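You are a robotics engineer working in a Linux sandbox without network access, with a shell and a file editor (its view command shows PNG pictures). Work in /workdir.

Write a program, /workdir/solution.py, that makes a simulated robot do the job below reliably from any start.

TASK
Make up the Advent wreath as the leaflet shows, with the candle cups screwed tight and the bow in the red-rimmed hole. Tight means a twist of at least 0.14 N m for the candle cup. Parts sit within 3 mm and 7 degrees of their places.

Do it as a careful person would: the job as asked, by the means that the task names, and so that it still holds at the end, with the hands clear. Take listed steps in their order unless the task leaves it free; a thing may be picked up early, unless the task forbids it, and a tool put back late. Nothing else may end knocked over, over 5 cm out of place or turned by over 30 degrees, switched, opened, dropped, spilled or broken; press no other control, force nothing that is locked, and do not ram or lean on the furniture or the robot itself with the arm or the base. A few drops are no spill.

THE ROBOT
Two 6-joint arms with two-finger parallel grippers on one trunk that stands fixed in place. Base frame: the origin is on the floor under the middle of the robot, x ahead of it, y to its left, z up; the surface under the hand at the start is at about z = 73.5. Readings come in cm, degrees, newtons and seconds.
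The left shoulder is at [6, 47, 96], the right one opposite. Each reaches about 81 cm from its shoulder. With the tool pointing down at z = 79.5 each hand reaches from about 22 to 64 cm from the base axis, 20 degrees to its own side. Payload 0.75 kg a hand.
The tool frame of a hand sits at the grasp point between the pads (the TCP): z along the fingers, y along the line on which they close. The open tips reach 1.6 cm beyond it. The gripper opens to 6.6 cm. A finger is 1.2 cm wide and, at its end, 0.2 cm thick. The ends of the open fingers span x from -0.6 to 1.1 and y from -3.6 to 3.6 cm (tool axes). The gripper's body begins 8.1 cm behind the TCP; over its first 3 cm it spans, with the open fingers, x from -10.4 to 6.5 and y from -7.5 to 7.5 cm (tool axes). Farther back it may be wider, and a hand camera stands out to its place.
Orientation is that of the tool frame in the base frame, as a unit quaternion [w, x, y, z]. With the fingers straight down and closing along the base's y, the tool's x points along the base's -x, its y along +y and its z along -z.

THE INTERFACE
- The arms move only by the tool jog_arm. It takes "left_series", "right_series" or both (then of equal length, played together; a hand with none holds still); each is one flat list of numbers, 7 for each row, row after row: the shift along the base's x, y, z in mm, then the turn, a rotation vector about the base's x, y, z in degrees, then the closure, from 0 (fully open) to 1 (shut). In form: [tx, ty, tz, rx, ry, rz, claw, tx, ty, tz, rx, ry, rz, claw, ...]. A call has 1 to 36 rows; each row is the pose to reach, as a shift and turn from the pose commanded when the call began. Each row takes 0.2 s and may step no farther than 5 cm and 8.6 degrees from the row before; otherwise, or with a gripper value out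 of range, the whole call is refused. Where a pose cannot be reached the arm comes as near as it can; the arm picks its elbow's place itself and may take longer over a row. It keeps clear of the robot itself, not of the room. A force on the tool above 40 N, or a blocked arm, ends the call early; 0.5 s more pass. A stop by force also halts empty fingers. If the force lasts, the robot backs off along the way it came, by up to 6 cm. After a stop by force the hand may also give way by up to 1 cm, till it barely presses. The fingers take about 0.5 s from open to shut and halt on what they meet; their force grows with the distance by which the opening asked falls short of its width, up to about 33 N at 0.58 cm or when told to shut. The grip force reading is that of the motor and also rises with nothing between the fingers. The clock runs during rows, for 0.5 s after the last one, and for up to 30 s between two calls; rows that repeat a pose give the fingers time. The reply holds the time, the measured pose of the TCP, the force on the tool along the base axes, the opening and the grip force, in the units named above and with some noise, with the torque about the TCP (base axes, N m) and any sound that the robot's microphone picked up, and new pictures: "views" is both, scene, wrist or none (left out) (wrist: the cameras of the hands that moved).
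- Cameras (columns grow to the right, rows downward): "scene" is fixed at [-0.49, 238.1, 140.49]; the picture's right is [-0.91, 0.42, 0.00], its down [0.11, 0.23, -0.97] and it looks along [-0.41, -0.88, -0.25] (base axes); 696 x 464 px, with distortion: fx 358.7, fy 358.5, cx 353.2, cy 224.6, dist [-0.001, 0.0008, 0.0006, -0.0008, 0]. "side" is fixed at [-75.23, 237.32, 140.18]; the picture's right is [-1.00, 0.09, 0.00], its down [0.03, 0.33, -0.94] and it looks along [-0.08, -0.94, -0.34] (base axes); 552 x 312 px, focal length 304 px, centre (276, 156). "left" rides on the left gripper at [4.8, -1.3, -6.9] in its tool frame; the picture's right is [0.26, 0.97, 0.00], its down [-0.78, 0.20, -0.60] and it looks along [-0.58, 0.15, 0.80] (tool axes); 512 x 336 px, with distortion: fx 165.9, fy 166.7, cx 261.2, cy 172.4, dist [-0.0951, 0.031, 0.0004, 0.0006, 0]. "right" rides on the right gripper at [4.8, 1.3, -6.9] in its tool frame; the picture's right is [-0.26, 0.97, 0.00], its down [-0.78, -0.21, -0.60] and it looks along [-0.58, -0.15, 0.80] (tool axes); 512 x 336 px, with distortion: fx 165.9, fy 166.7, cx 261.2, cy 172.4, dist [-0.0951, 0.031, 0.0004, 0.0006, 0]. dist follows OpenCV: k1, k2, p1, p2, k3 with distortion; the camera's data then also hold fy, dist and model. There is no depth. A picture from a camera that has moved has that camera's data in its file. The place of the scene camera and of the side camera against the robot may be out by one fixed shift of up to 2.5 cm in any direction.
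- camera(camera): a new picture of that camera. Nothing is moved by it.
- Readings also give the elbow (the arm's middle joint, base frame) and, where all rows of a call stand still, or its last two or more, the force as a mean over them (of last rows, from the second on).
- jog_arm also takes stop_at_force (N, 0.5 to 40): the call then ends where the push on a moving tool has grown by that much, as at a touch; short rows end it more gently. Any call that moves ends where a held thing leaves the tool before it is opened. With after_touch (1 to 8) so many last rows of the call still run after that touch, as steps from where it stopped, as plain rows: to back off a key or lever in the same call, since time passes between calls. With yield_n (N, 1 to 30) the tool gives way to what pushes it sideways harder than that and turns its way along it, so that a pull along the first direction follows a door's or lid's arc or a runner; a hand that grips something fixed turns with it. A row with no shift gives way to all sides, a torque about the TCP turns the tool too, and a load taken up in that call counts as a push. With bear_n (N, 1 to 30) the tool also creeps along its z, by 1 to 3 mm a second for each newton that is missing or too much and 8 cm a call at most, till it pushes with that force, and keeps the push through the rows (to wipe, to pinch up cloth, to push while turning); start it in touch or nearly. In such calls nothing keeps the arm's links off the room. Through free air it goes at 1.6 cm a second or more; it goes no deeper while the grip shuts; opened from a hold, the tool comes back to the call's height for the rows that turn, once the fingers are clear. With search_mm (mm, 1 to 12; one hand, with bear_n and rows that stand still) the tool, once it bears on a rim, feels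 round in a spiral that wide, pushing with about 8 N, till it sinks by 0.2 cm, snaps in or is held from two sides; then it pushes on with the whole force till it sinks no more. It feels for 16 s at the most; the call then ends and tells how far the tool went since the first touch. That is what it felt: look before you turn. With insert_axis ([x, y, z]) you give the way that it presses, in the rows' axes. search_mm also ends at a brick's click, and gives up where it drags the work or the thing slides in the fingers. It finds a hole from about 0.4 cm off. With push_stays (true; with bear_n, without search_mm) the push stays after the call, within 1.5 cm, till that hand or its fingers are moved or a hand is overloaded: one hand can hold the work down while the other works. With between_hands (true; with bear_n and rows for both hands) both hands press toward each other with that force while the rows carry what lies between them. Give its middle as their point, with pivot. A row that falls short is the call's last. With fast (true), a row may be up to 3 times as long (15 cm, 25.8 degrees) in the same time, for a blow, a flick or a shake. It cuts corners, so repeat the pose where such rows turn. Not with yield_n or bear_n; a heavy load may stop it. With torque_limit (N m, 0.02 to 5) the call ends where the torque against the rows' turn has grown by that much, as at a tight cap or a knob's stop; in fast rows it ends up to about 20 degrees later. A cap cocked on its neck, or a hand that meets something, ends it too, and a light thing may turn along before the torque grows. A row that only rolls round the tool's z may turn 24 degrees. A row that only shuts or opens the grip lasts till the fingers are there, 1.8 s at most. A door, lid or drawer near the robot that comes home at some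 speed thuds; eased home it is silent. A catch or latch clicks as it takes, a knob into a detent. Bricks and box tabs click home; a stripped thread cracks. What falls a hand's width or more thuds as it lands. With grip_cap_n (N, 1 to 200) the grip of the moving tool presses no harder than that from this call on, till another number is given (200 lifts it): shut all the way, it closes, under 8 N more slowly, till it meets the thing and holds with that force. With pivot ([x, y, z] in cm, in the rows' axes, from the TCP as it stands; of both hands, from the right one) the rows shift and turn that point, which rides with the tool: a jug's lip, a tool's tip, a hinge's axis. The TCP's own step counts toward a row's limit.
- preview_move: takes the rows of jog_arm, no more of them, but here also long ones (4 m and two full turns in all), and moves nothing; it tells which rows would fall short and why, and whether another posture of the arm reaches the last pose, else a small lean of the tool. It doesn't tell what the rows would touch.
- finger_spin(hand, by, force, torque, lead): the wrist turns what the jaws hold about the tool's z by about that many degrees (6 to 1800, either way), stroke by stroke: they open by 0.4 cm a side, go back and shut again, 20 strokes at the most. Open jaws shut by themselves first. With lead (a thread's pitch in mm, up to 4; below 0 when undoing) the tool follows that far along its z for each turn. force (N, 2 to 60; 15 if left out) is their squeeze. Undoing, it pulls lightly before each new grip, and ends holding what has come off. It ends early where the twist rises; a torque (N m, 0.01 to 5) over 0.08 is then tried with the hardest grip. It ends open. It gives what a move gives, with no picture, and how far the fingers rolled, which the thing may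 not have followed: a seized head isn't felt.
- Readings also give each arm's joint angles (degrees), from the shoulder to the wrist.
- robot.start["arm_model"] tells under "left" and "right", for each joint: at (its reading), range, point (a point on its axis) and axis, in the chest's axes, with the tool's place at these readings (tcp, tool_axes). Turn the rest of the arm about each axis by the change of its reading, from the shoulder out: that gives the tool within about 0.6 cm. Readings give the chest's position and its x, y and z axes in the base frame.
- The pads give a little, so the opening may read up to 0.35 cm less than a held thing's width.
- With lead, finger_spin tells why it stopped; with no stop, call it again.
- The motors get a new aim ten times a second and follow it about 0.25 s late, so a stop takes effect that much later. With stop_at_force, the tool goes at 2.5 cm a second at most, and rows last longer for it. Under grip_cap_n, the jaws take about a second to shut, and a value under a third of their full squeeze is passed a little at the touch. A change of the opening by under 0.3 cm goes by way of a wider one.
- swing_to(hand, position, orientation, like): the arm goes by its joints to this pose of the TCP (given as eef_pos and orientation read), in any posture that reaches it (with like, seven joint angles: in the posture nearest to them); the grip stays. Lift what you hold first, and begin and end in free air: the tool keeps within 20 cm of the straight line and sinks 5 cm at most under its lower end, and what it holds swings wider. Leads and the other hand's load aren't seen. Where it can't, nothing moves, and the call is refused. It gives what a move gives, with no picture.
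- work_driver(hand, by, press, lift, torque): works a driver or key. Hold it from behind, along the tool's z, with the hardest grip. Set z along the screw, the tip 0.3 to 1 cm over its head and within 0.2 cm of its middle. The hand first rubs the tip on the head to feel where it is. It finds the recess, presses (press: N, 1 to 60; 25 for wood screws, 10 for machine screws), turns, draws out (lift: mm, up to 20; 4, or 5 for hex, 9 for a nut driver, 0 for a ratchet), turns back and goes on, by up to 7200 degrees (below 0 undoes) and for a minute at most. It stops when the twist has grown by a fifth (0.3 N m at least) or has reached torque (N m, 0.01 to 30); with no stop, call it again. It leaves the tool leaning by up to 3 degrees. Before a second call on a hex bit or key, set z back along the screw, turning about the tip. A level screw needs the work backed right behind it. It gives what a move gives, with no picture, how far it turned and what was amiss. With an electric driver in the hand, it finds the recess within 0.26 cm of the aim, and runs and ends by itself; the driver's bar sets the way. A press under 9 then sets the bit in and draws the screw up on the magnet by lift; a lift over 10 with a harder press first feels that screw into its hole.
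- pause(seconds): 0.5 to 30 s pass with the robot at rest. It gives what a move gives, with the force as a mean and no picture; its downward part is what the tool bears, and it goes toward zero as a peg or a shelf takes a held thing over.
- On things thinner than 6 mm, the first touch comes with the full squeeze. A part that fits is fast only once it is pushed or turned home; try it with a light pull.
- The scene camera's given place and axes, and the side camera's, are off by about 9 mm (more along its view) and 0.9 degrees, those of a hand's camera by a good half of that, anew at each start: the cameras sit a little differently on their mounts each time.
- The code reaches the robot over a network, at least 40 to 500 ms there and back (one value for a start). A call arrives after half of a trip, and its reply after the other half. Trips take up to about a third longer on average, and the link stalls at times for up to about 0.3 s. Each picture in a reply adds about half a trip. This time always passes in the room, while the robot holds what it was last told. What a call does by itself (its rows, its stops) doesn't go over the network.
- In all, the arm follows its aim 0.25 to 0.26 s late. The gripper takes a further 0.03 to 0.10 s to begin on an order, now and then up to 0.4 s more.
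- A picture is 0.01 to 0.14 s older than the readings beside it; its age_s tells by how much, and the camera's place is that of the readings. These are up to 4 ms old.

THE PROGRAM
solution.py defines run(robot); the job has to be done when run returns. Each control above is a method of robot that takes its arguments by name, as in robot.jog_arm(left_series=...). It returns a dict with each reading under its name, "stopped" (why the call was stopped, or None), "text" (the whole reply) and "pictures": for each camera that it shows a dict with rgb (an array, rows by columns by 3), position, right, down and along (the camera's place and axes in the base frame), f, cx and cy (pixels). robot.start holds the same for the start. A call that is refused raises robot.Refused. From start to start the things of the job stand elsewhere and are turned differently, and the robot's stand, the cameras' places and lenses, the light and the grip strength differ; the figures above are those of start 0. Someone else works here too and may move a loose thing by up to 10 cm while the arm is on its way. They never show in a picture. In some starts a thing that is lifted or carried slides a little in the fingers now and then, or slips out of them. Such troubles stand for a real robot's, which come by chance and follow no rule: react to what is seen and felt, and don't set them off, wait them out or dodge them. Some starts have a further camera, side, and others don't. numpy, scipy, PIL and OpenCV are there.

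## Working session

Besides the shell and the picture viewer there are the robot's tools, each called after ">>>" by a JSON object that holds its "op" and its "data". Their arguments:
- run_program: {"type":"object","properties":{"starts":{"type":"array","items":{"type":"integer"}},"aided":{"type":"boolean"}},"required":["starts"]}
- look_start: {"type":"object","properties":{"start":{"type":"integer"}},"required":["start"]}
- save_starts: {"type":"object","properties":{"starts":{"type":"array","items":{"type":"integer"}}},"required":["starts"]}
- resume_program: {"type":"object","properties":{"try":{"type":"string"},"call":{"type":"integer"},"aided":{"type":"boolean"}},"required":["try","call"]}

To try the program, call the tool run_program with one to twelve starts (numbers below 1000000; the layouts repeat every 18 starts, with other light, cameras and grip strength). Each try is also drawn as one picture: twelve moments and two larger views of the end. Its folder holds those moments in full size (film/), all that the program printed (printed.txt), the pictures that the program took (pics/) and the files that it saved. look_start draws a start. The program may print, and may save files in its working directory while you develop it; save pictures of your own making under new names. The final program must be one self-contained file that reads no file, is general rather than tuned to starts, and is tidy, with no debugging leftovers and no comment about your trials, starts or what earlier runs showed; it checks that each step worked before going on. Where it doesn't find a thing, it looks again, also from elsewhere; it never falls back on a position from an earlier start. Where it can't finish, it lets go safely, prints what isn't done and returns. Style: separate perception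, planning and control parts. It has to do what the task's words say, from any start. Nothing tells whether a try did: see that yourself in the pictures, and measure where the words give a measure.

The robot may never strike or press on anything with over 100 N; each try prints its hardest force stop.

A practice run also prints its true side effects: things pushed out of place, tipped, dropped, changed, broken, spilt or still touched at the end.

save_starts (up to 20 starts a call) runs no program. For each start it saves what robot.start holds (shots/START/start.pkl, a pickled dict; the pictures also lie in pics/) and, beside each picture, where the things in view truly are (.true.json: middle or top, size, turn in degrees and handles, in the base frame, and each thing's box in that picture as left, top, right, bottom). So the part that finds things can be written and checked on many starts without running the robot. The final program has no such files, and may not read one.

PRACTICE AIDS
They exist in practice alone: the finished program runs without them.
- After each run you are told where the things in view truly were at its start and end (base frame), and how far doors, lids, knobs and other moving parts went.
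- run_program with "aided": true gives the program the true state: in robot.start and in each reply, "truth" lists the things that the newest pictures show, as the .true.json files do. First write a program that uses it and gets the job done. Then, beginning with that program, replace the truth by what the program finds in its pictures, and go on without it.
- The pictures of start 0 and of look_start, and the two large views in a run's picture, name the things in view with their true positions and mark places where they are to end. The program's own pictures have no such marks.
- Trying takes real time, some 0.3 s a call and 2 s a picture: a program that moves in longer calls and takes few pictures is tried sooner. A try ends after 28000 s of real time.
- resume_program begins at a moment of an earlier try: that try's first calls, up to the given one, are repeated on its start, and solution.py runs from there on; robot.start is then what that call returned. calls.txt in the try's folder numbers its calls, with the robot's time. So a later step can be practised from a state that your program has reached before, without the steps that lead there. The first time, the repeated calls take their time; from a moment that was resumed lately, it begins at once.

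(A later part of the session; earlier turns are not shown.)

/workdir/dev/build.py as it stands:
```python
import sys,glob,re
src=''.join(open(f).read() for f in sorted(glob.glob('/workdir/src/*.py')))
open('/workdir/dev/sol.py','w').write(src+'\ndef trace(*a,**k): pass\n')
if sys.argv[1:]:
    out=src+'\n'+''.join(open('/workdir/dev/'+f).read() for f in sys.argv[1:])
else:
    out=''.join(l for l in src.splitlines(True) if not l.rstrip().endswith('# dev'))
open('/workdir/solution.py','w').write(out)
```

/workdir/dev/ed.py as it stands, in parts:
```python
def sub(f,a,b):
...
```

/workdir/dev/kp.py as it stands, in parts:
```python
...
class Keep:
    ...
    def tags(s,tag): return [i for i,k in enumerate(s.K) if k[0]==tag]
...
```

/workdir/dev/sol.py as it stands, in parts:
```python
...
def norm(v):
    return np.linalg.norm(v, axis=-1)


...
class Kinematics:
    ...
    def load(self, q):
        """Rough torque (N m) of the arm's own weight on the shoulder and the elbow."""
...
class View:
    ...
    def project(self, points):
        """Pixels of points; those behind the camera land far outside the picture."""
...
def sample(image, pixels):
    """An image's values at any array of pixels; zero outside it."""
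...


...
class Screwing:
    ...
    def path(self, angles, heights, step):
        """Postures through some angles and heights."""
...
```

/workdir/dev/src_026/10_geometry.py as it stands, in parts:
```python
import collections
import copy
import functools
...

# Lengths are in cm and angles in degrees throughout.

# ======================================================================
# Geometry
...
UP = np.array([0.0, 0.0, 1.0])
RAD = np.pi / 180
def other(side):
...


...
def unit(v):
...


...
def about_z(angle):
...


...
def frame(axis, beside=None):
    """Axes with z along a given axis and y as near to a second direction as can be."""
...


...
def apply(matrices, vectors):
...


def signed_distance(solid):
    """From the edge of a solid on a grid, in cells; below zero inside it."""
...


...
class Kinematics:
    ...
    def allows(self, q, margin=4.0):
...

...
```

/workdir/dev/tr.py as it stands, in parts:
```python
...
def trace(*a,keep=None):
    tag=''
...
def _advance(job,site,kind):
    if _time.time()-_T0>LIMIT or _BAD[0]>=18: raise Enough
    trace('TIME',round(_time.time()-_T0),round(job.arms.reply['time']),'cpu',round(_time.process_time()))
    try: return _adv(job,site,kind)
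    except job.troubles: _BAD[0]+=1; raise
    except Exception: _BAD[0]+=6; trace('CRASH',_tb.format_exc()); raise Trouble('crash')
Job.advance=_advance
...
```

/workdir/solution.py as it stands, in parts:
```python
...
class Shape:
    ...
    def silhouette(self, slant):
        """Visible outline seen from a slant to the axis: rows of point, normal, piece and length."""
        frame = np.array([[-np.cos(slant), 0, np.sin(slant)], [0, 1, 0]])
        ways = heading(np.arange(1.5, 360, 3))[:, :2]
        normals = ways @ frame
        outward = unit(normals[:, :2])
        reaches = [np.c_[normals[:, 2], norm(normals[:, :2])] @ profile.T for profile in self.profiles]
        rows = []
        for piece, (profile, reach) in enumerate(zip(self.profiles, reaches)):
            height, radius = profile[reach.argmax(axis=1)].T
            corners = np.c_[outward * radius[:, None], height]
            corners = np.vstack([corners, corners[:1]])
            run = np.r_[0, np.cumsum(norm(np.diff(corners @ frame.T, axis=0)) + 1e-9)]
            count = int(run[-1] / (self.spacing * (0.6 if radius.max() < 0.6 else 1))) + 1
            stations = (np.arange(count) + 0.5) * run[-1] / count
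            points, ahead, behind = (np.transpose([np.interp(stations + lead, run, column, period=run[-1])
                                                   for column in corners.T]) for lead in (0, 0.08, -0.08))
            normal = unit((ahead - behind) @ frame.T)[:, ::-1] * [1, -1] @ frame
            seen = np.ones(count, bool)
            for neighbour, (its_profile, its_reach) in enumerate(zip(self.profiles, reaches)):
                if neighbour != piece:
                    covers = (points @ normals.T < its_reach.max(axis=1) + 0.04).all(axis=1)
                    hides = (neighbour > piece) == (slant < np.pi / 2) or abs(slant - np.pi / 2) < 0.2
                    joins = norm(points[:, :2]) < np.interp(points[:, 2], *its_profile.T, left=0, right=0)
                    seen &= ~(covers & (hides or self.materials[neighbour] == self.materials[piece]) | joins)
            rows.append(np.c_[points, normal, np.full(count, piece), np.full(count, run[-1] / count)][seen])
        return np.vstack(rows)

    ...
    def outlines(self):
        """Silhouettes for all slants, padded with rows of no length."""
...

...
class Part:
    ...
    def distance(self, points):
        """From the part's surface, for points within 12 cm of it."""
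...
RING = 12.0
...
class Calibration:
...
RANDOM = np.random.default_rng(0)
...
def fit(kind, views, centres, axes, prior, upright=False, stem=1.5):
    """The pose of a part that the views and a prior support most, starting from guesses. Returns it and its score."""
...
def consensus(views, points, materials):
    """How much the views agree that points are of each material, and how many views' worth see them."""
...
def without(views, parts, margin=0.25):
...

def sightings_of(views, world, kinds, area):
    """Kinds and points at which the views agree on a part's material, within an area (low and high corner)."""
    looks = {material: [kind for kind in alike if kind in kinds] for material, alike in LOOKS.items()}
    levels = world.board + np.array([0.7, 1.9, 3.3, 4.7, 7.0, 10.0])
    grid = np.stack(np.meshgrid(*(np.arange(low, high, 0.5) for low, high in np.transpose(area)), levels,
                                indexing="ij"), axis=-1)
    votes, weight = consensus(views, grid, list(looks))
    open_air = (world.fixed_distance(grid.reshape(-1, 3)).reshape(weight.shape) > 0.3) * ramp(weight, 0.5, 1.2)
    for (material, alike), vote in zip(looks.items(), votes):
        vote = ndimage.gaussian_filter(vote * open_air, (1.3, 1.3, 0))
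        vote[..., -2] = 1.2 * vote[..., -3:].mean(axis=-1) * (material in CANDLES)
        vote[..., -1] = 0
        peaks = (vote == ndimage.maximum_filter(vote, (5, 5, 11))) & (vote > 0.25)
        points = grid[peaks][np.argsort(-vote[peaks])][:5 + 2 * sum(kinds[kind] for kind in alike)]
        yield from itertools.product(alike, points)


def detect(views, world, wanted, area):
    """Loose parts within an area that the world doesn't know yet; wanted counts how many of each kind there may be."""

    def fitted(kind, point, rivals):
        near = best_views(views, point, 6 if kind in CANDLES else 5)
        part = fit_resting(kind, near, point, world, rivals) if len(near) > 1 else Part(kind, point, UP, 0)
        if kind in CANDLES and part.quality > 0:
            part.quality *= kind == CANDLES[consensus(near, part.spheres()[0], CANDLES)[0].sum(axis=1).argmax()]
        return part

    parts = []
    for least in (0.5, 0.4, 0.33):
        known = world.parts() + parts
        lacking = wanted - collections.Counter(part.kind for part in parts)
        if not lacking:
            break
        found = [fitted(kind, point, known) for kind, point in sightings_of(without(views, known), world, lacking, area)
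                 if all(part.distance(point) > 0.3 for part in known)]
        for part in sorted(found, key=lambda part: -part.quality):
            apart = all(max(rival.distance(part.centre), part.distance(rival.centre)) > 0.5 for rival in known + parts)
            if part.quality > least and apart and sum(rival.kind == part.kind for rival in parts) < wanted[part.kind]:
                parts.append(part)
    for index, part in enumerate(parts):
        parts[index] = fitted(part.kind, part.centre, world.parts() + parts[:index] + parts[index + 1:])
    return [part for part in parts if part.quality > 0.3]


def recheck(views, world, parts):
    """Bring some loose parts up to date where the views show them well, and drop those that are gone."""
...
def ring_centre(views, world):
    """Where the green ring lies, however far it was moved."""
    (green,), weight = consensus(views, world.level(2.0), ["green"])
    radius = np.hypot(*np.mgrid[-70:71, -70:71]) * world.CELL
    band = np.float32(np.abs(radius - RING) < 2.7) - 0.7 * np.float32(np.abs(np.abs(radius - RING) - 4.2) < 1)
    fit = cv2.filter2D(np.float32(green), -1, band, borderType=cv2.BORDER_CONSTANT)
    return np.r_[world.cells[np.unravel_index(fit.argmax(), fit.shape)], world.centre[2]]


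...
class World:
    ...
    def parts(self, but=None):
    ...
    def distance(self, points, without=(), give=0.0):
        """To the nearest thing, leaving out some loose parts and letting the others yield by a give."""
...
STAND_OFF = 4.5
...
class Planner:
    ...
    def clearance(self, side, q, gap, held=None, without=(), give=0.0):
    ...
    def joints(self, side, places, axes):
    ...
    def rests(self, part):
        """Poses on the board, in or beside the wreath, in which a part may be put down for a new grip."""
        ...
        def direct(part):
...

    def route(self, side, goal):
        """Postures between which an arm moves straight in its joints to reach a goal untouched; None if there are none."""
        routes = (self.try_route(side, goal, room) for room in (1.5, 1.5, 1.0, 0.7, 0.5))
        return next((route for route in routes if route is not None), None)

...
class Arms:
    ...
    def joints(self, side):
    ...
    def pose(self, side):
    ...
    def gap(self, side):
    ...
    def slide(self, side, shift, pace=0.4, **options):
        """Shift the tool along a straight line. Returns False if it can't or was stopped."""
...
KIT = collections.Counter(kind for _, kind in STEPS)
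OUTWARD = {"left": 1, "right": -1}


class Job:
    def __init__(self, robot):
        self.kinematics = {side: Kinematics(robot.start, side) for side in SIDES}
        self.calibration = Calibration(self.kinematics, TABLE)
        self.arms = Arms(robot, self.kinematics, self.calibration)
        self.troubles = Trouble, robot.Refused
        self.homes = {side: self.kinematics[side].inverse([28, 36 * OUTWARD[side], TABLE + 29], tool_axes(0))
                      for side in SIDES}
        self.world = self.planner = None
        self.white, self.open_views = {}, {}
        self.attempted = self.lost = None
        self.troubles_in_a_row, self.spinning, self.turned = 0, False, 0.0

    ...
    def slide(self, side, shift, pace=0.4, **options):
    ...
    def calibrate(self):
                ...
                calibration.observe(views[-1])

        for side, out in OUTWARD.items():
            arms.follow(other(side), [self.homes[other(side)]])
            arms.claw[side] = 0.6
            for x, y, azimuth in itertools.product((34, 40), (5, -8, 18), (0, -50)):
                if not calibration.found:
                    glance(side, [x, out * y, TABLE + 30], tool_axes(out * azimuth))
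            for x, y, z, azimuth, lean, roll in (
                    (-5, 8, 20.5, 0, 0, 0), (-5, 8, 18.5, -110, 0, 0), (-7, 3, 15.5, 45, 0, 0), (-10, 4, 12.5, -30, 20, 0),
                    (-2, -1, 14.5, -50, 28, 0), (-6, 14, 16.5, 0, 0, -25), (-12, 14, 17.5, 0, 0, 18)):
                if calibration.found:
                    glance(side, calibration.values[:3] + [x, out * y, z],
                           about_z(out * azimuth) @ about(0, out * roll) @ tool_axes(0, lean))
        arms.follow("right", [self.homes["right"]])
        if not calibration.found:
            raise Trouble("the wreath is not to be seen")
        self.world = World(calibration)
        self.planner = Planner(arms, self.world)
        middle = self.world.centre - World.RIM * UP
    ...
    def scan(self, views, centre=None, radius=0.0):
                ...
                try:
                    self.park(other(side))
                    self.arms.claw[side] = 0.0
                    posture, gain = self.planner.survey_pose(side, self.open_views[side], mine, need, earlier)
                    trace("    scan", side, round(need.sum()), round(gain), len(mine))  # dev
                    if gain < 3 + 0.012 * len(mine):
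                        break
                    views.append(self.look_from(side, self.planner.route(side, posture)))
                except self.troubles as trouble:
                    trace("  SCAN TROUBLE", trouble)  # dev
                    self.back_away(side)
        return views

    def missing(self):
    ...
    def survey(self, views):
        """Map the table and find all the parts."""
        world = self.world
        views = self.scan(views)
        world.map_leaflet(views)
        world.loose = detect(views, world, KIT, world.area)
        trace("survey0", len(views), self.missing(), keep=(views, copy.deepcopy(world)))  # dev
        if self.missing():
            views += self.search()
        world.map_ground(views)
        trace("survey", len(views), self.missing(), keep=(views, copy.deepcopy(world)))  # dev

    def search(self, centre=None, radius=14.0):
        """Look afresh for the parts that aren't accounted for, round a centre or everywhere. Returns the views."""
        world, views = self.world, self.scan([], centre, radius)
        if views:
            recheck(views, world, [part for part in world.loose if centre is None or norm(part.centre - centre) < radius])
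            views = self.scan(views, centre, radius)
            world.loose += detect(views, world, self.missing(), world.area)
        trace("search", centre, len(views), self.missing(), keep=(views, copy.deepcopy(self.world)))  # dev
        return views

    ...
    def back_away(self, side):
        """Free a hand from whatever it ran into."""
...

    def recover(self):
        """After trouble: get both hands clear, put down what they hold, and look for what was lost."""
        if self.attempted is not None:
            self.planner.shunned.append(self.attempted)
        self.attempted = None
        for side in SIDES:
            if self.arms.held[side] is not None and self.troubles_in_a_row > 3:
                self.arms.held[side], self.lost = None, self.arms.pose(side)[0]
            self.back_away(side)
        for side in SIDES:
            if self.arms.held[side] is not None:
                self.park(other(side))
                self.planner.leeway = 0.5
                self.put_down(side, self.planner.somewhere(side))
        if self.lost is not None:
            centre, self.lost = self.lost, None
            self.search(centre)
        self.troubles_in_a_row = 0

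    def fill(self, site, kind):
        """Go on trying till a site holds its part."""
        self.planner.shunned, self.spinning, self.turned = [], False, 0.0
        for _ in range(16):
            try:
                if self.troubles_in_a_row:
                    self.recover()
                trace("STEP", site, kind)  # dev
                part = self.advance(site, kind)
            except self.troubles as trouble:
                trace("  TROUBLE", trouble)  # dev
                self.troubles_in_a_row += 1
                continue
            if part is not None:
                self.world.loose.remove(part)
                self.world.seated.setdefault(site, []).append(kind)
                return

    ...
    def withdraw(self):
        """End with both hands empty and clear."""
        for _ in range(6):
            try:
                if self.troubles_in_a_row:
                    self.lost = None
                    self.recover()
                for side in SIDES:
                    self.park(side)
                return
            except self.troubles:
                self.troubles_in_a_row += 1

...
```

```bash
cd /workdir/dev; python3 build.py; cp ../solution.py /tmp/final.py; python3 build.py tr.py; cat > unused.py <<'E'
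import ast,re,sys,collections
src=open('/tmp/final.py').read(); t=ast.parse(src)
uses=collections.Counter()
for n in ast.walk(t):
    if isinstance(n,ast.Name) and isinstance(n.ctx,ast.Load): uses[n.id]+=1
    if isinstance(n,ast.Attribute) and isinstance(n.ctx,ast.Load): uses[n.attr]+=1
for n in ast.walk(t):
    if isinstance(n,(ast.FunctionDef,ast.ClassDef)) and not uses[n.name] and not n.name.startswith('__'): print('unused def',n.name)
    if isinstance(n,ast.Attribute) and isinstance(n.ctx,ast.Store) and not uses[n.attr]: print('unused attr',n.attr)
for n in t.body+[m for c in t.body if isinstance(c,ast.ClassDef) for m in c.body]:
    if isinstance(n,ast.Assign):
        for x in ast.walk(n):
            if isinstance(x,ast.Name) and isinstance(x.ctx,ast.Store) and not uses[x.id]: print('unused const',x.id)
for f in ast.walk(t):
    if isinstance(f,ast.FunctionDef):
        st={x.id for x in ast.walk(f) if isinstance(x,ast.Name) and isinstance(x.ctx,ast.Store)}|{a.arg for a in f.args.args}
        ld={x.id for x in ast.walk(f) if isinstance(x,ast.Name) and isinstance(x.ctx,ast.Load)}
        for v in st-ld-{'_','self'}: print('unused local',f.name,v)
for i,l in enumerate(src.split('\n'),1):
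    if len(l)>120: print(i,l)
E
python3 unused.py; cat dry.py; cat fake.py | head -60
```

```text
unused const _
unused const _
unused local ring_centre weight
1013     (*colours, cone), _ = consensus(without(views, world.parts(), 0.5), level, ["red", "gold", "purple", "pink", "cone"])
1028             centres = world.centre + apply(about_z(guesses[:, 2, None] / RING / RAD), offsets) + guesses[:, None] * [1, 1, 0]
1111         rows = np.flatnonzero((grey[:, np.abs(y - self.centre[1]) < 10].mean(axis=1) > 0.4) & (x > self.centre[0] + RING))
1126         rack = ndimage.binary_opening(ndimage.binary_closing((rack > 0.55) & (weight > 0.5), iterations=3), iterations=2)
1290         stations = [self.joints(side, places + shift, axes) for shift in (0, 1.5 * back, STAND_OFF * back, 2.5 * UP, 5 * UP)]
1395         onward = [(direct(rest).cost + norm(rest.centre - self.world.centre) / 15, rest) for rest in self.rests(parts[0])]
1432         rays = unit(np.c_[-np.tan(RANDOM.uniform(6, 18, count) * RAD), RANDOM.uniform(-0.3, 0.3, count), np.ones(count)])
1479             return -np.inf if np.isnan(q).any() else np.minimum(self.clearance(side, q, self.arms.gap(side), held), 0.5).sum()
1484         """Postures between which an arm moves straight in its joints to reach a goal untouched; None if there are none."""
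1493         shifts = [length * way for way in (UP, -axes[..., 2], unit(arm.shoulder - places + 30 * UP)) for length in (4, 8, 14)]
1496         between = ends[0] + shares * (ends[1] - ends[0]) + RANDOM.normal(size=(60, 6)) * [12, 12, 15, 10, 15, 10] - [0, 12, 0, 0, 0, 0]
1502             path = np.linspace(nodes[a], nodes[b], 3 + int(np.abs(nodes[a] - nodes[b]) @ [1, 1, 0.8, 0.3, 0.4, 0.2] / 1.2))
2022                     (-5, 8, 20.5, 0, 0, 0), (-5, 8, 18.5, -110, 0, 0), (-7, 3, 15.5, 45, 0, 0), (-10, 4, 12.5, -30, 20, 0),
2087             recheck(views, world, [part for part in world.loose if centre is None or norm(part.centre - centre) < radius])
"""smoke test of solution.py (dev build) on a perfect kinematic robot with stubbed perception: python3 dry.py START [kept run]"""
import sys,os,pickle,importlib.util,numpy as np
K=int(sys.argv[1]); run=sys.argv[2] if len(sys.argv)>2 else '022_start3'
d=f'/tmp/w/dry_start{K}'; os.makedirs(d,exist_ok=True)
import kp; kept=kp.Keep(run); V0,W0=kept[kept.tags('survey')[0]]
os.chdir(d); spec=importlib.util.spec_from_file_location('S','/workdir/solution.py'); S=importlib.util.module_from_spec(spec); spec.loader.exec_module(S)
ST=pickle.load(open('/workdir/shots/0/start.pkl','rb'))
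class Robot:
    class Refused(Exception): pass
    def __init__(s):
        s.start=ST; ST['time']=0; s.kin={k:S.Kinematics(ST,k) for k in S.SIDES}; s.q={k:np.array(ST[k+'_joint angles'])[S.Kinematics.MOVING] for k in S.SIDES}; s.gap=dict.fromkeys(S.SIDES,6.6); s.t=0; s.spun=0
    def jog_arm(s,views=None,**kw):
        r={'time':s.t,'stopped':None,'text':'','pictures':{}}
        for k in S.SIDES:
            ser=kw.get(k+'_series')
            if ser:
                rows=np.reshape(ser,(-1,7)); assert len(rows)<=36; p,a=s.kin[k].forward(s.q[k]); prev=np.zeros(7); s.t+=0.2*len(rows)+0.5
                for row in rows:
                    assert S.norm(row[:3]-prev[:3])<=50 and S.norm(S.turn_vector(S.turn(row[3:6])@S.turn(prev[3:6]).T))<=8.6,(row,prev); prev=row
                    q=s.kin[k].inverse(p+row[:3]/10,S.turn(row[3:6])@a,s.q[k]); s.q[k]=s.q[k] if q is None else q
                s.gap[k]=max(6.6*(1-row[6]),s.width*(row[6]==1))
                if 'torque_limit' in kw:
                    s.spun+=abs(row[5])
                if views: r['pictures'][k]=ST['pictures'][k]
                if 'search_mm' in kw: s.q[k]=s.kin[k].inverse(p-0.45*S.UP,a,s.q[k])
            p,a=s.kin[k].forward(s.q[k]); r[k+'_eef_pos']=list(p); r[k+'_joint angles']=list(np.insert(s.q[k],2,0)); r[k+'_finger_gap']=s.gap[k]; r[k+'_grasp_force']=20
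            r[k+'_wrist_force']=[0,0,3.]; r[k+'_wrist_torque']=[0,0,0.13+min(max(s.spun-1080,0)*0.01,0.35)]
        return r
    width=0
R=Robot()
S.Arms.SAG=np.zeros(2); S.Arms.DEAD_BAND=np.zeros(6); S.Arms.LOADED_BAND=0; S.Calibration.joint_error=lambda s,side,q:0*q
def survey(job,views):
    w=S.World.__new__(S.World); w.__dict__.update(W0.__dict__); w.loose=[S.Part(p.kind,p.centre,p.axis,p.quality) for p in W0.loose]
    job.world=w; job.planner=S.Planner(job.arms,w); job.white=kept.K[0][2]
    V=job.arms.views(); job.open_views={k:S.prepared(V[k],job.white[k]) for k in V}; [job.arms.follow(k,[job.homes[k]]) for k in S.SIDES]
S.Job.survey=survey; S.Job.calibrate=lambda job:[]
def fit_resting(kind,views,near,world,*a,**k):
    p=min((p for p in world.loose if p.kind==kind),key=lambda p:S.norm(p.centre-near)); R.spun=0; return S.Part(kind,p.centre,p.axis,0.8)
S.fit_resting=fit_resting; S.offset_of=lambda *a,**k:(np.zeros(3),0.9); S.fit_held=lambda e,*a,**k:e; S.fit_wreath=lambda *a,**k:(np.zeros(3),0.0)
S.fit_seated=lambda seat,*a,**k:seat; S.detect=lambda *a,**k:[]
_g=S.Job.grasp
def grasp(job,move):
    if move: R.width=S.width_of(move.part.kind)
    return _g(job,move)
S.Job.grasp=grasp
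if os.path.exists('/workdir/dev/dry_more.py'): exec(open('/workdir/dev/dry_more.py').read())
S.run(R); print('sim time',round(R.t)); print(d+'/dev.log')
import pickle
class Fake:
    class Refused(Exception): pass
    def __init__(s,run):
        s.L=pickle.load(open(f'/workdir/runs/{run}/log.pkl','rb')); s.start=s.L[0][2]; s.i=0
    def __getattr__(s,n):
        def g(**kw):
            s.i+=1
            if s.i>=len(s.L): raise EOFError
            assert s.L[s.i][0]==n,(s.i,n,s.L[s.i][0])
            return s.L[s.i][2]
        return g
```

View /workdir/runs/026_start31/film.png

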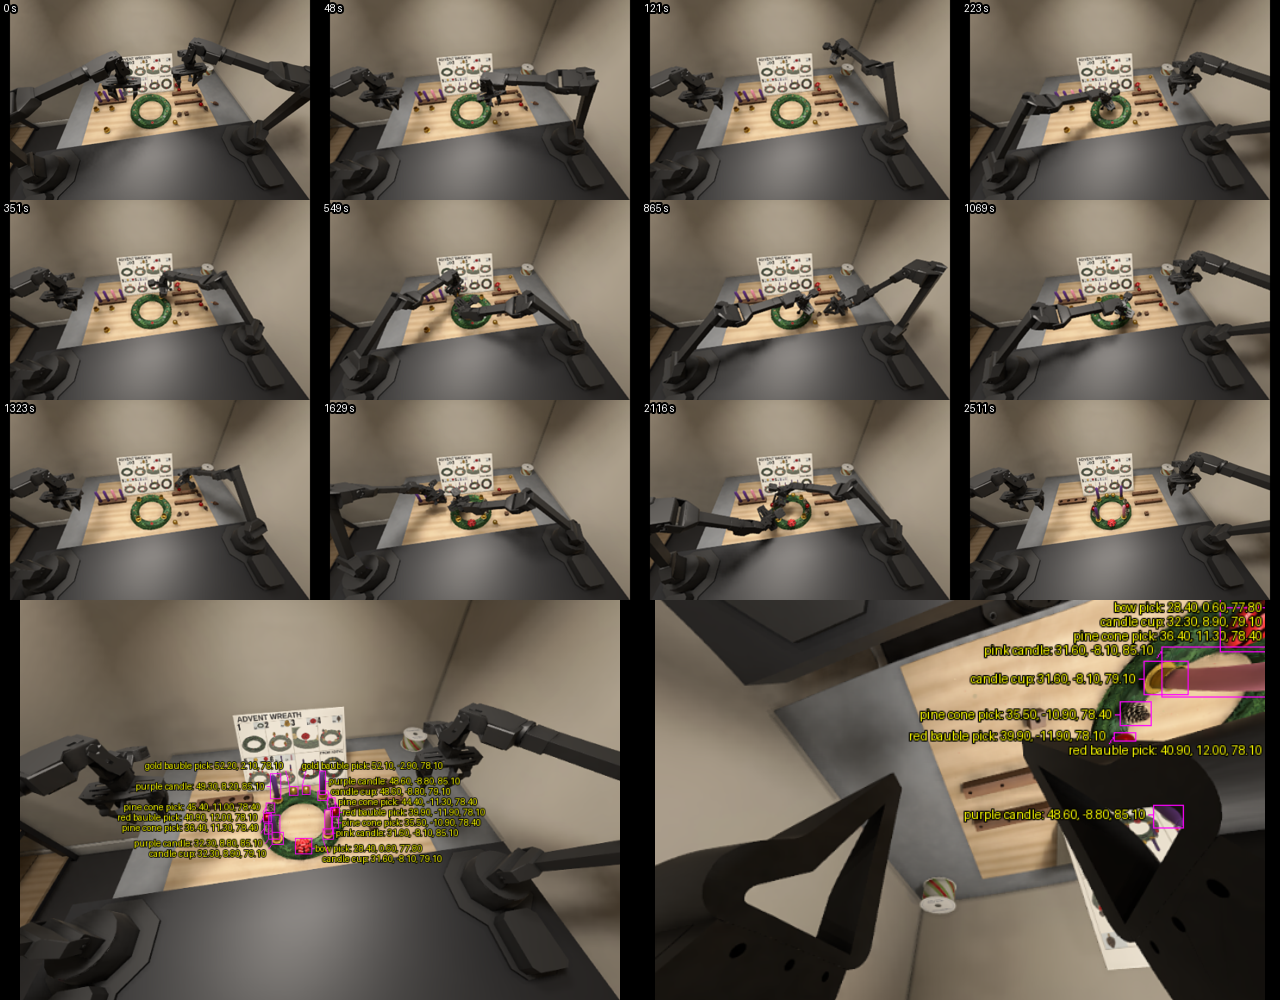

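```bash
cd /workdir/dev; cat kp.py; ls ../runs | tail -30; ls ../runs/026_start31 ../shots/3 ../shots/3/pics; python3 -c "
import json
d=json.load(open('/workdir/shots/3/pics/000_left.true.json')); print(str(d)[:1500])"
```

```text
from viz import *
from calls import stream
def unplain(x,white):
    if isinstance(x,tuple) and len(x)==2 and x[0]=='View':
        v=View.__new__(View); d=dict(x[1]); v.rgb=cv2.imdecode(d.pop('png'),1); cl=cv2.imdecode(d.pop('clearpng'),0); v.__dict__.update(d)
        v.maps=np.uint8(255*material_maps(v.rgb,white[v.side])); v.clear=cl; return v
    if isinstance(x,tuple) and len(x)==2 and x[0]=='Part': return Part(*x[1])
    if isinstance(x,tuple) and len(x)==2 and x[0]=='World':
        w=World.__new__(World); w.__dict__.update({k:unplain(v,white) for k,v in x[1].items()})
        w.cells=np.stack(np.meshgrid(*(np.arange(l,h,w.CELL) for l,h in w.area.T),indexing='ij'),axis=-1)
        if w.to_rack.min()>=0 and w.to_rack.max()!=w.to_rack.min(): w.to_rack=w.CELL*signed_distance(w.to_rack==0); w.to_board=w.CELL*signed_distance(w.to_board==0)
        return w
    if isinstance(x,list): return [unplain(v,white) for v in x]
    return x
class Keep:
    def __init__(s,run): s.K=stream(f'/workdir/runs/{run}/keep.pkl')
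    def __getitem__(s,i): t,x,white,truth=s.K[i]; return unplain(x,white)
    def tags(s,tag): return [i for i,k in enumerate(s.K) if k[0]==tag]
    def truth(s,i): T=s.K[i][3] or []; return T['things'] if isinstance(T,dict) else T
024_start17
024_start3
024_start5
024_start6
024_start7
024_start9
025_start18
025_start19
025_start20
025_start21
025_start22
025_start23
025_start24
025_start25
025_start26
025_start27
025_start28
025_start30
026_start29
026_start31
026_start32
026_start33
026_start34
026_start35
026_start36
026_start38
026_start39
026_start43
026_start45
026_start46
../runs/026_start31:
calls.pkl
calls.txt
dev.log
film
film.png
keep.pkl
pics
printed.txt
solution.py

../shots/3:
pics
start.pkl

../shots/3/pics:
000_left.json
000_left.png
000_left.true.json
000_right.json
000_right.png
000_right.true.json
000_scene.json
000_scene.png
000_scene.true.json
000_side.json
000_side.png
000_side.true.json
{'time_s': 0.0, 'things': [{'name': 'pink candle', 'centre': [53.6, 26.2, 81.2], 'size': [2.2, 2.2, 13.0], 'yaw': -90.0, 'tilt': 0, 'foot_top_z': [74.7, 87.7], 'box': [281, 184, 299, 226]}, {'name': 'purple candle', 'centre': [53.6, 37.4, 81.2], 'size': [2.2, 2.2, 13.0], 'yaw': -90.0, 'tilt': 0, 'foot_top_z': [74.7, 87.7]}, {'name': 'purple candle', 'centre': [53.6, 31.8, 81.2], 'size': [2.2, 2.2, 13.0], 'yaw': -90.0, 'tilt': 0, 'foot_top_z': [74.7, 87.7], 'box': [301, 186, 323, 229]}, {'name': 'purple candle', 'centre': [53.6, 20.6, 81.2], 'size': [2.2, 2.2, 13.0], 'yaw': -90.0, 'tilt': 0, 'foot_top_z': [74.7, 87.7], 'box': [258, 180, 273, 224]}, {'name': 'pine cone pick', 'centre': [39.0, -19.5, 75.9], 'size': [3.1, 3.1, 6.4], 'yaw': -108.0, 'tilt': 94, 'foot_top_z': [73.5, 78.4], 'box': [14, 47, 62, 97]}, {'name': 'pine cone pick', 'centre': [46.5, -52.7, 75.0],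 'size': [3.1, 3.1, 6.4], 'yaw': -175.0, 'tilt': 94, 'foot_top_z': [72.9, 77.2]}, {'name': 'red bauble pick', 'centre': [49.6, -29.9, 76.0], 'size': [3.2, 3.2, 5.8], 'yaw': -111.0, 'tilt': 92, 'foot_top_z': [73.7, 78.4], 'box': [-45, 104, 11, 132]}, {'name': 'red bauble pick', 'centre': [59.7, -30.4, 75.6], 'size': [3.2, 3.2, 5.8], 'yaw': 102.0, 'tilt': 71, 'foot_top_z': [72.5, 78.7]}, {'name': 'gold bauble pick', 'centre': [50.1, -24.3, 75.6], 'size': [3.2, 3.2, 5.8], 'yaw': 93.0, 'tilt': 71, 'foot_top_z': [72.6, 78.6], 'box': [13, 119, 67, 144]}, {'name': 'gold bauble pick', 'centre': [40.9, -34.4, 76.4], 'size': 
```

```bash
cd /workdir/dev; export OMP_NUM_THREADS=1; cat > lf.py <<'E'
import kp,glob,os,numpy as np,cv2
from kp import *
tiles={}
for d in sorted(glob.glob('../runs/02[56]_start*')):
    run=os.path.basename(d); k=int(run.split('start')[1])
    if k%18 in tiles or not os.path.exists(d+'/keep.pkl'): continue
    K=Keep(run); t=K.tags('survey')
    if not t: continue
    V,W=K[t[0]]
    front,r,l=W.leaflet
    u,v=np.meshgrid(np.linspace(l,r,400),np.linspace(1,0,260))
    P=np.stack([front+1+v*9.0,u,W.board+v*25],-1)
    def sc(view):
        px=view.project(P[::10,::10]); return sample(view.clear,px).mean()-0.004*norm(view.place-P.mean((0,1)))
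    best=max(V,key=sc); im=sample(best.rgb,best.project(P)).copy(); cv2.putText(im,str(k),(2,14),0,0.5,(255,0,0),1); tiles[k%18]=im
print(sorted(tiles))
T=[tiles[k] for k in sorted(tiles)]; T+= [T[0]*0]*(-len(T)%4)
cv2.imwrite('/tmp/w/lf.png',np.vstack([np.hstack(T[i:i+4]) for i in range(0,len(T),4)])[...,::-1])
E
mkdir -p /tmp/w; python3 lf.py
```

```text
[0, 1, 2, 3, 4, 5, 6, 7, 8, 9, 10, 11, 12, 13, 14, 15, 16, 17]
```

View /tmp/w/lf.png

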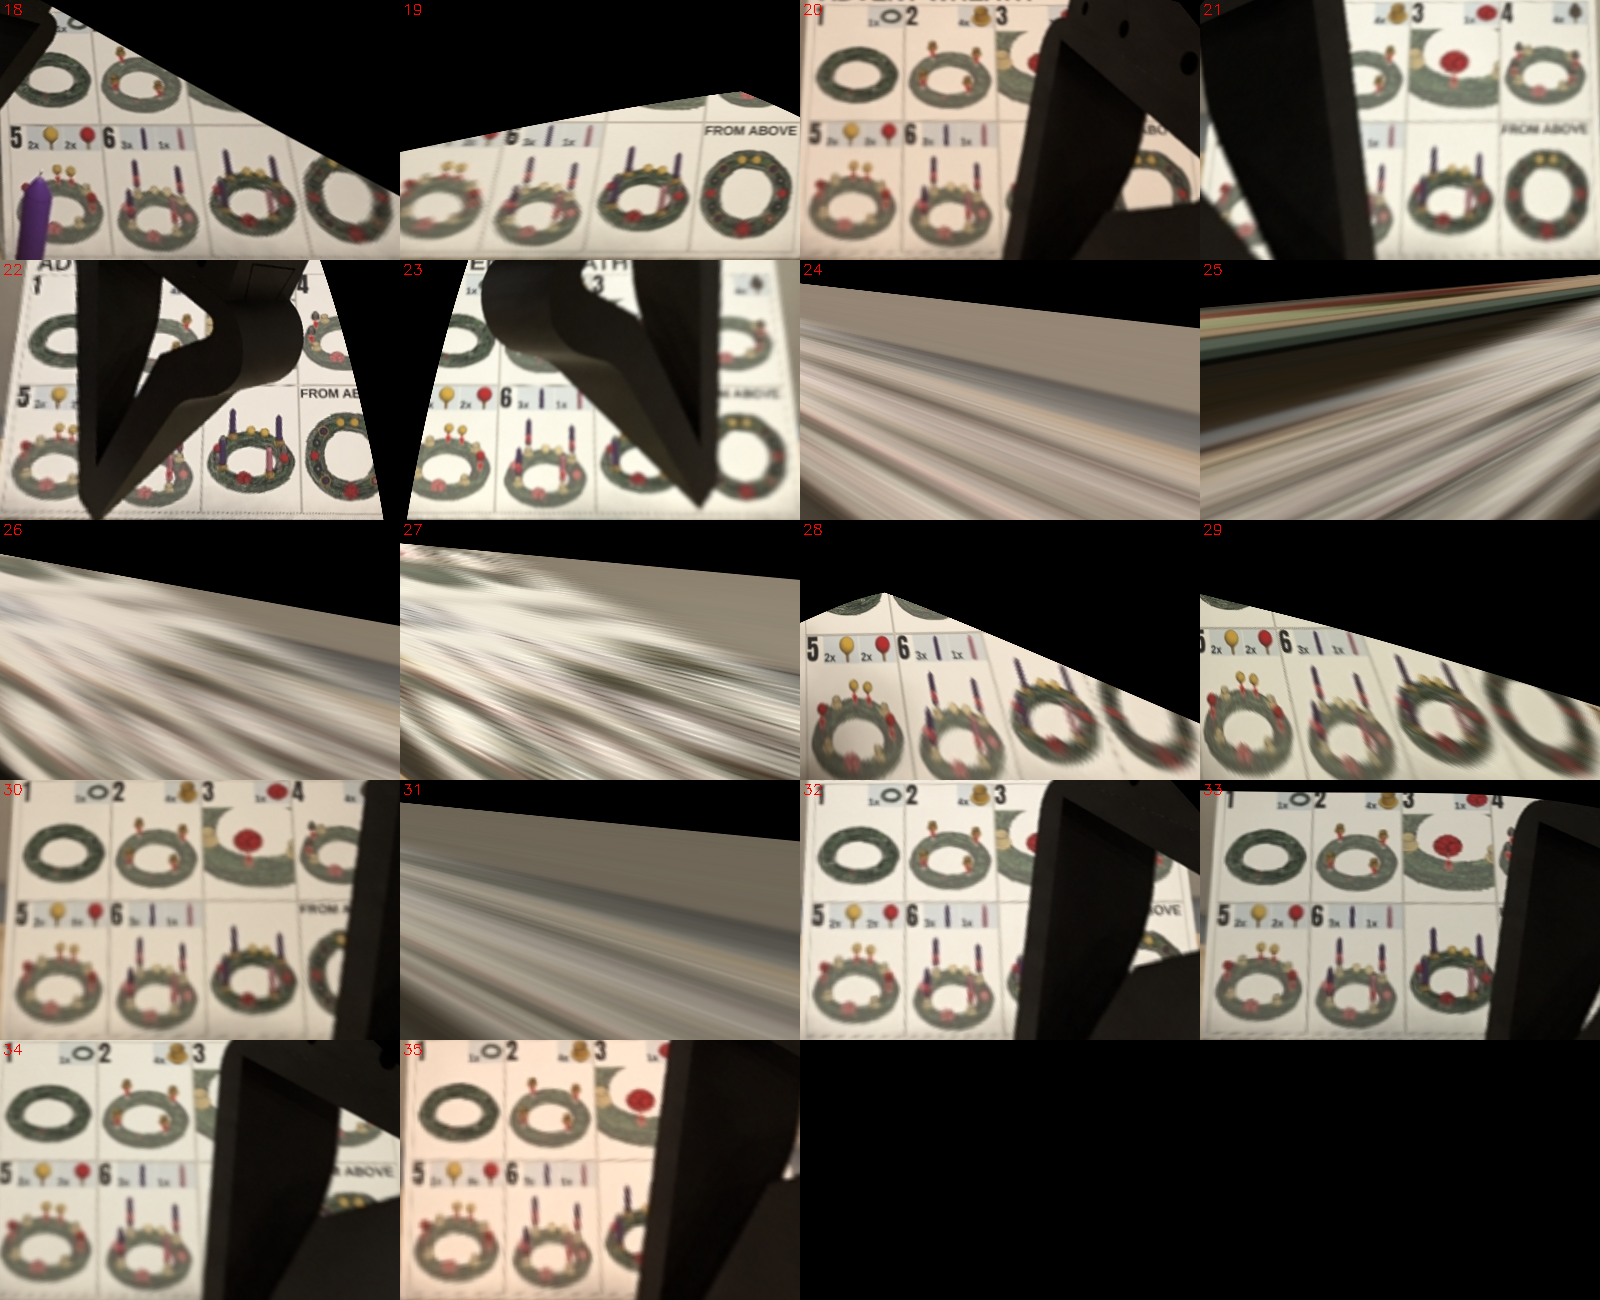

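```bash
cd /workdir/dev; export OMP_NUM_THREADS=1; sed -i 's/if k%18 in tiles or/if k not in (24,25,26,27,31,23) or/; s/return sample(view.clear,px).mean()-0.004\*norm(view.place-P.mean((0,1)))/return sample(view.clear,px[13:]).mean()-0.002*norm(view.place-P.mean((0,1)))-2*(view.place[0]>front-3)/; s/%4)$/%3)/; s/T\[i:i+4\]/T[i:i+3]/; s/len(T),4)/len(T),3)/' lf.py; python3 lf.py
cat > t_tidy.py <<'E'
from ed import *
sub(P,'''    (*colours, cone), _ = consensus(without(views, world.parts(), 0.5), level, ["red", "gold", "purple", "pink", "cone"])
''','''    views = without(views, world.parts(), 0.5)
    (*colours, cone), _ = consensus(views, level, ["red", "gold", "purple", "pink", "cone"])
''')
sub(P,'''            centres = world.centre + apply(about_z(guesses[:, 2, None] / RING / RAD), offsets) + guesses[:, None] * [1, 1, 0]
''','''            turned = apply(about_z(guesses[:, 2, None] / RING / RAD), offsets)
            centres = world.centre + turned + guesses[:, None] * [1, 1, 0]
''')
sub(P,'''    (green,), weight = consensus''','''    (green,), _ = consensus''')
sub(P,'''    fit = cv2.filter2D(np.float32(green), -1, band, borderType=cv2.BORDER_CONSTANT)
    return np.r_[world.cells[np.unravel_index(fit.argmax(), fit.shape)], world.centre[2]]''','''    overlap = cv2.filter2D(np.float32(green), -1, band, borderType=cv2.BORDER_CONSTANT)
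    return np.r_[world.cells[np.unravel_index(overlap.argmax(), overlap.shape)], world.centre[2]]''')
sub(P,'''        found = [fitted(kind, point, known) for kind, point in sightings_of(without(views, known), world, lacking, area)
                 if all(part.distance(point) > 0.3 for part in known)]
''','''        found = [fitted(kind, point, known) for kind, point in sightings_of(without(views, known), world, lacking)
                 if all(part.distance(point) > 0.3 for part in known)]
''')
sub(P,'''def sightings_of(views, world, kinds, area):
    """Kinds and points at which the views agree on a part's material, within an area (low and high corner)."""''','''def sightings_of(views, world, kinds):
    """Kinds and points at which the views agree on a part's material."""''')
sub(P,'for low, high in np.transpose(area)), levels,','for low, high in world.area.T), levels,')
sub(P,'''def detect(views, world, wanted, area):
    """Loose parts within an area that the world doesn't know yet; wanted counts how many of each kind there may be."""''','''def detect(views, world, wanted):
    """Loose parts that the world doesn't know yet; wanted counts how many of each kind there may be."""''')
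sub(T,'detect(views, world, KIT, world.area)','detect(views, world, KIT)')
sub(T,'detect(views, world, self.missing(), world.area)','detect(views, world, self.missing())')
sub(W,'''        rows = np.flatnonzero((grey[:, np.abs(y - self.centre[1]) < 10].mean(axis=1) > 0.4) & (x > self.centre[0] + RING))
''','''        middle = grey[:, np.abs(y - self.centre[1]) < 10].mean(axis=1)
        rows = np.flatnonzero((middle > 0.4) & (x > self.centre[0] + RING))
''')
sub(W,'''        rack = ndimage.binary_opening(ndimage.binary_closing((rack > 0.55) & (weight > 0.5), iterations=3), iterations=2)
        self.to_rack = self.CELL * signed_distance(rack)
''','''        rack = ndimage.binary_closing((rack > 0.55) & (weight > 0.5), iterations=3)
        self.to_rack = self.CELL * signed_distance(ndimage.binary_opening(rack, iterations=2))
''')
sub(L,'''        stations = [self.joints(side, places + shift, axes) for shift in (0, 1.5 * back, STAND_OFF * back, 2.5 * UP, 5 * UP)]
''','''        shifts = 0, 1.5 * back, STAND_OFF * back, 2.5 * UP, 5 * UP
        stations = [self.joints(side, places + shift, axes) for shift in shifts]
''')
sub(L,'''        onward = [(direct(rest).cost + norm(rest.centre - self.world.centre) / 15, rest) for rest in self.rests(parts[0])]
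''','''        onward = [(direct(rest).cost + norm(rest.centre - self.world.centre) / 15, rest)
                  for rest in self.rests(parts[0])]
''')
sub(L,'''        rays = unit(np.c_[-np.tan(RANDOM.uniform(6, 18, count) * RAD), RANDOM.uniform(-0.3, 0.3, count), np.ones(count)])
''','''        ahead = -np.tan(RANDOM.uniform(6, 18, count) * RAD)
        rays = unit(np.c_[ahead, RANDOM.uniform(-0.3, 0.3, count), np.ones(count)])
''')
sub(L,'''            return -np.inf if np.isnan(q).any() else np.minimum(self.clearance(side, q, self.arms.gap(side), held), 0.5).sum()
''','''            if np.isnan(q).any():
                return -np.inf
            return np.minimum(self.clearance(side, q, self.arms.gap(side), held), 0.5).sum()
''')
sub(L,'''"""Postures between which an arm moves straight in its joints to reach a goal untouched; None if there are none."""''','''"""Postures between which an arm moves straight in its joints to reach a goal untouched, or None."""''')
sub(L,'''        shifts = [length * way for way in (UP, -axes[..., 2], unit(arm.shoulder - places + 30 * UP)) for length in (4, 8, 14)]
        lifted = np.vstack([self.joints(side, places + shift, axes) for shift in shifts])
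        shares = RANDOM.uniform(0, 1, (60, 1))
        between = ends[0] + shares * (ends[1] - ends[0]) + RANDOM.normal(size=(60, 6)) * [12, 12, 15, 10, 15, 10] - [0, 12, 0, 0, 0, 0]
''','''        ways = UP, -axes[..., 2], unit(arm.shoulder - places + 30 * UP)
        lifted = np.vstack([self.joints(side, places + length * way, axes) for way in ways for length in (4, 8, 14)])
        shares = RANDOM.uniform(0, 1, (60, 1))
        detours = RANDOM.normal([0, -12, 0, 0, 0, 0], [12, 12, 15, 10, 15, 10], (60, 6))
        between = ends[0] + shares * (ends[1] - ends[0]) + detours
''')
sub(L,'''            path = np.linspace(nodes[a], nodes[b], 3 + int(np.abs(nodes[a] - nodes[b]) @ [1, 1, 0.8, 0.3, 0.4, 0.2] / 1.2))
''','''            swept = np.abs(nodes[a] - nodes[b]) @ [1, 1, 0.8, 0.3, 0.4, 0.2]
            path = np.linspace(nodes[a], nodes[b], 3 + int(swept / 1.2))
''')
sub(L,'''    def route(self, side, goal):
''','''    def room_below(self, side):
        """How far a hand can go straight down with what it holds."""
        place, axes = self.arms.pose(side)
        q = self.joints(side, place - np.outer(np.arange(0.5, 30, 0.5), UP), axes)
        room = self.clearance(side, np.nan_to_num(q), self.arms.gap(side), self.arms.held[side])
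        return 0.5 * np.cumprod(self.arms.kinematics[side].allows(q) & (room > 0)).sum()

    def route(self, side, goal):
''')
sub(T,'''            for x, y, z, azimuth, lean, roll in (
                    (-5, 8, 20.5, 0, 0, 0), (-5, 8, 18.5, -110, 0, 0), (-7, 3, 15.5, 45, 0, 0), (-10, 4, 12.5, -30, 20, 0),
                    (-2, -1, 14.5, -50, 28, 0), (-6, 14, 16.5, 0, 0, -25), (-12, 14, 17.5, 0, 0, 18)):
''','''            for x, y, z, azimuth, lean, roll in GLANCES:
''')
sub(T,'''OUTWARD = {"left": 1, "right": -1}
''','''OUTWARD = {"left": 1, "right": -1}
# Poses of the left hand for calibrating, counted from the wreath's middle: x, y, z, azimuth, lean and roll.
GLANCES = [(-5, 8, 20.5, 0, 0, 0), (-5, 8, 18.5, -110, 0, 0), (-7, 3, 15.5, 45, 0, 0), (-10, 4, 12.5, -30, 20, 0),
           (-2, -1, 14.5, -50, 28, 0), (-6, 14, 16.5, 0, 0, -25), (-12, 14, 17.5, 0, 0, 18)]
''')
sub(T,'''            recheck(views, world, [part for part in world.loose if centre is None or norm(part.centre - centre) < radius])
''','''            near = [part for part in world.loose if centre is None or norm(part.centre - centre) < radius]
            recheck(views, world, near)
''')
sub(T,'''        self.troubles = Trouble, robot.Refused
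''','''        # A fit or a plan that breaks down on poor data is a trouble like any other.
        self.troubles = Trouble, robot.Refused, ArithmeticError, LookupError, ValueError, cv2.error
''')
sub(T,'''            if self.arms.held[side] is not None and self.troubles_in_a_row > 3:
                self.arms.held[side], self.lost = None, self.arms.pose(side)[0]
            self.back_away(side)
''','''            if self.arms.held[side] is not None and self.troubles_in_a_row > 3:
                self.abandon(side)
            self.back_away(side)
''')
sub(T,'''    def recover(self):
''','''    def abandon(self, side):
        """Take a part that finds no proper rest as far down as there is room for, to let it go there."""
        shift = -self.planner.room_below(side) * UP
        self.arms.held[side], self.lost = None, self.arms.pose(side)[0] + shift
        self.arms.slide(side, shift, 0.3)

    def recover(self):
''')
sub(S,'''        frame = np.array([[-np.cos(slant), 0, np.sin(slant)], [0, 1, 0]])
''','''        plane = np.array([[-np.cos(slant), 0, np.sin(slant)], [0, 1, 0]])
''')
sub(S,'normals = ways @ frame','normals = ways @ plane')
sub(S,'np.diff(corners @ frame.T','np.diff(corners @ plane.T')
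sub(S,'unit((ahead - behind) @ frame.T)[:, ::-1] * [1, -1] @ frame','unit((ahead - behind) @ plane.T)[:, ::-1] * [1, -1] @ plane')
sub('src/10_geometry.py','import collections\n','''"""Makes up the Advent wreath with two arms, guided by the cameras on their hands.

Perception calibrates the arms against the wreath's marks and finds the parts by their outlines. Planning chooses
grips, viewpoints and routes. Control moves the arms, lands parts in their places and screws the cups tight.
The job takes the leaflet's steps in order, checks each, and begins it afresh after any trouble.
Lengths are in cm and angles in degrees throughout.
"""

import collections
''')
sub('src/10_geometry.py','''# Lengths are in cm and angles in degrees throughout.

''','')
sub('dev/tr.py','''    except job.troubles: _BAD[0]+=1; raise
''','''    except job.troubles[:2]: _BAD[0]+=1; raise
''')
sub(T,'''trace("  TROUBLE", trouble)  # dev''','''trace("  TROUBLE", repr(trouble))  # dev''')
sub(T,'''trace("  SCAN TROUBLE", trouble)  # dev''','''trace("  SCAN TROUBLE", repr(trouble))  # dev''')
sub(T,'''                except self.troubles as trouble:
                    trace("  SCAN TROUBLE", repr(trouble))  # dev''','''                except self.troubles:
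                    trace("  SCAN TROUBLE", _tb.format_exc()[-300:])  # dev''')
sub(T,'''            except self.troubles as trouble:
                trace("  TROUBLE", repr(trouble))  # dev
''','''            except self.troubles as trouble:
                trace("  TROUBLE", repr(trouble))  # dev
                print("Trying the %s again: %s" % (kind, trouble))
''')
E
python3 t_tidy.py && python3 build.py && cp ../solution.py /tmp/final.py && python3 unused.py; python3 build.py tr.py; python3 dry.py 12 024_start12; grep -c . /tmp/w/dry_start12/dev.log; grep -E "TROUBLE|CRASH" /tmp/w/dry_start12/dev.log | head
```

```text
[5, 6, 7, 8, 9, 13]
unused const _
unused const _
The wreath is made up.
sim time 2046
/tmp/w/dry_start12/dev.log
875
```

View /tmp/w/lf.png

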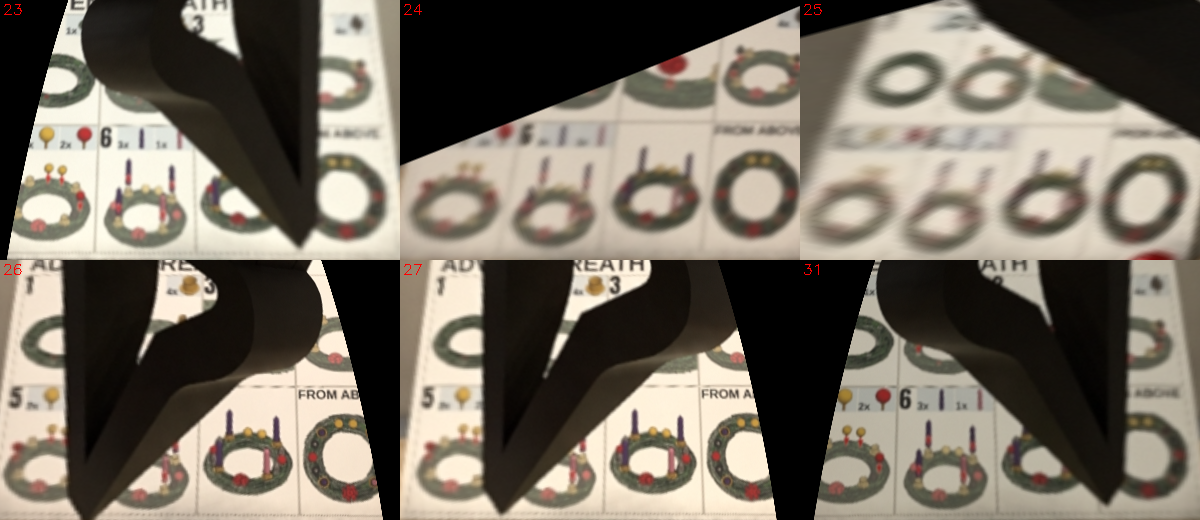

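```bash
cd /workdir; cp -r src dev/src_027; df -h /workdir | tail -1; du -sh runs
```

```text
/dev/vda        252G  7.2G   74G   9% /
4.5G	runs
```

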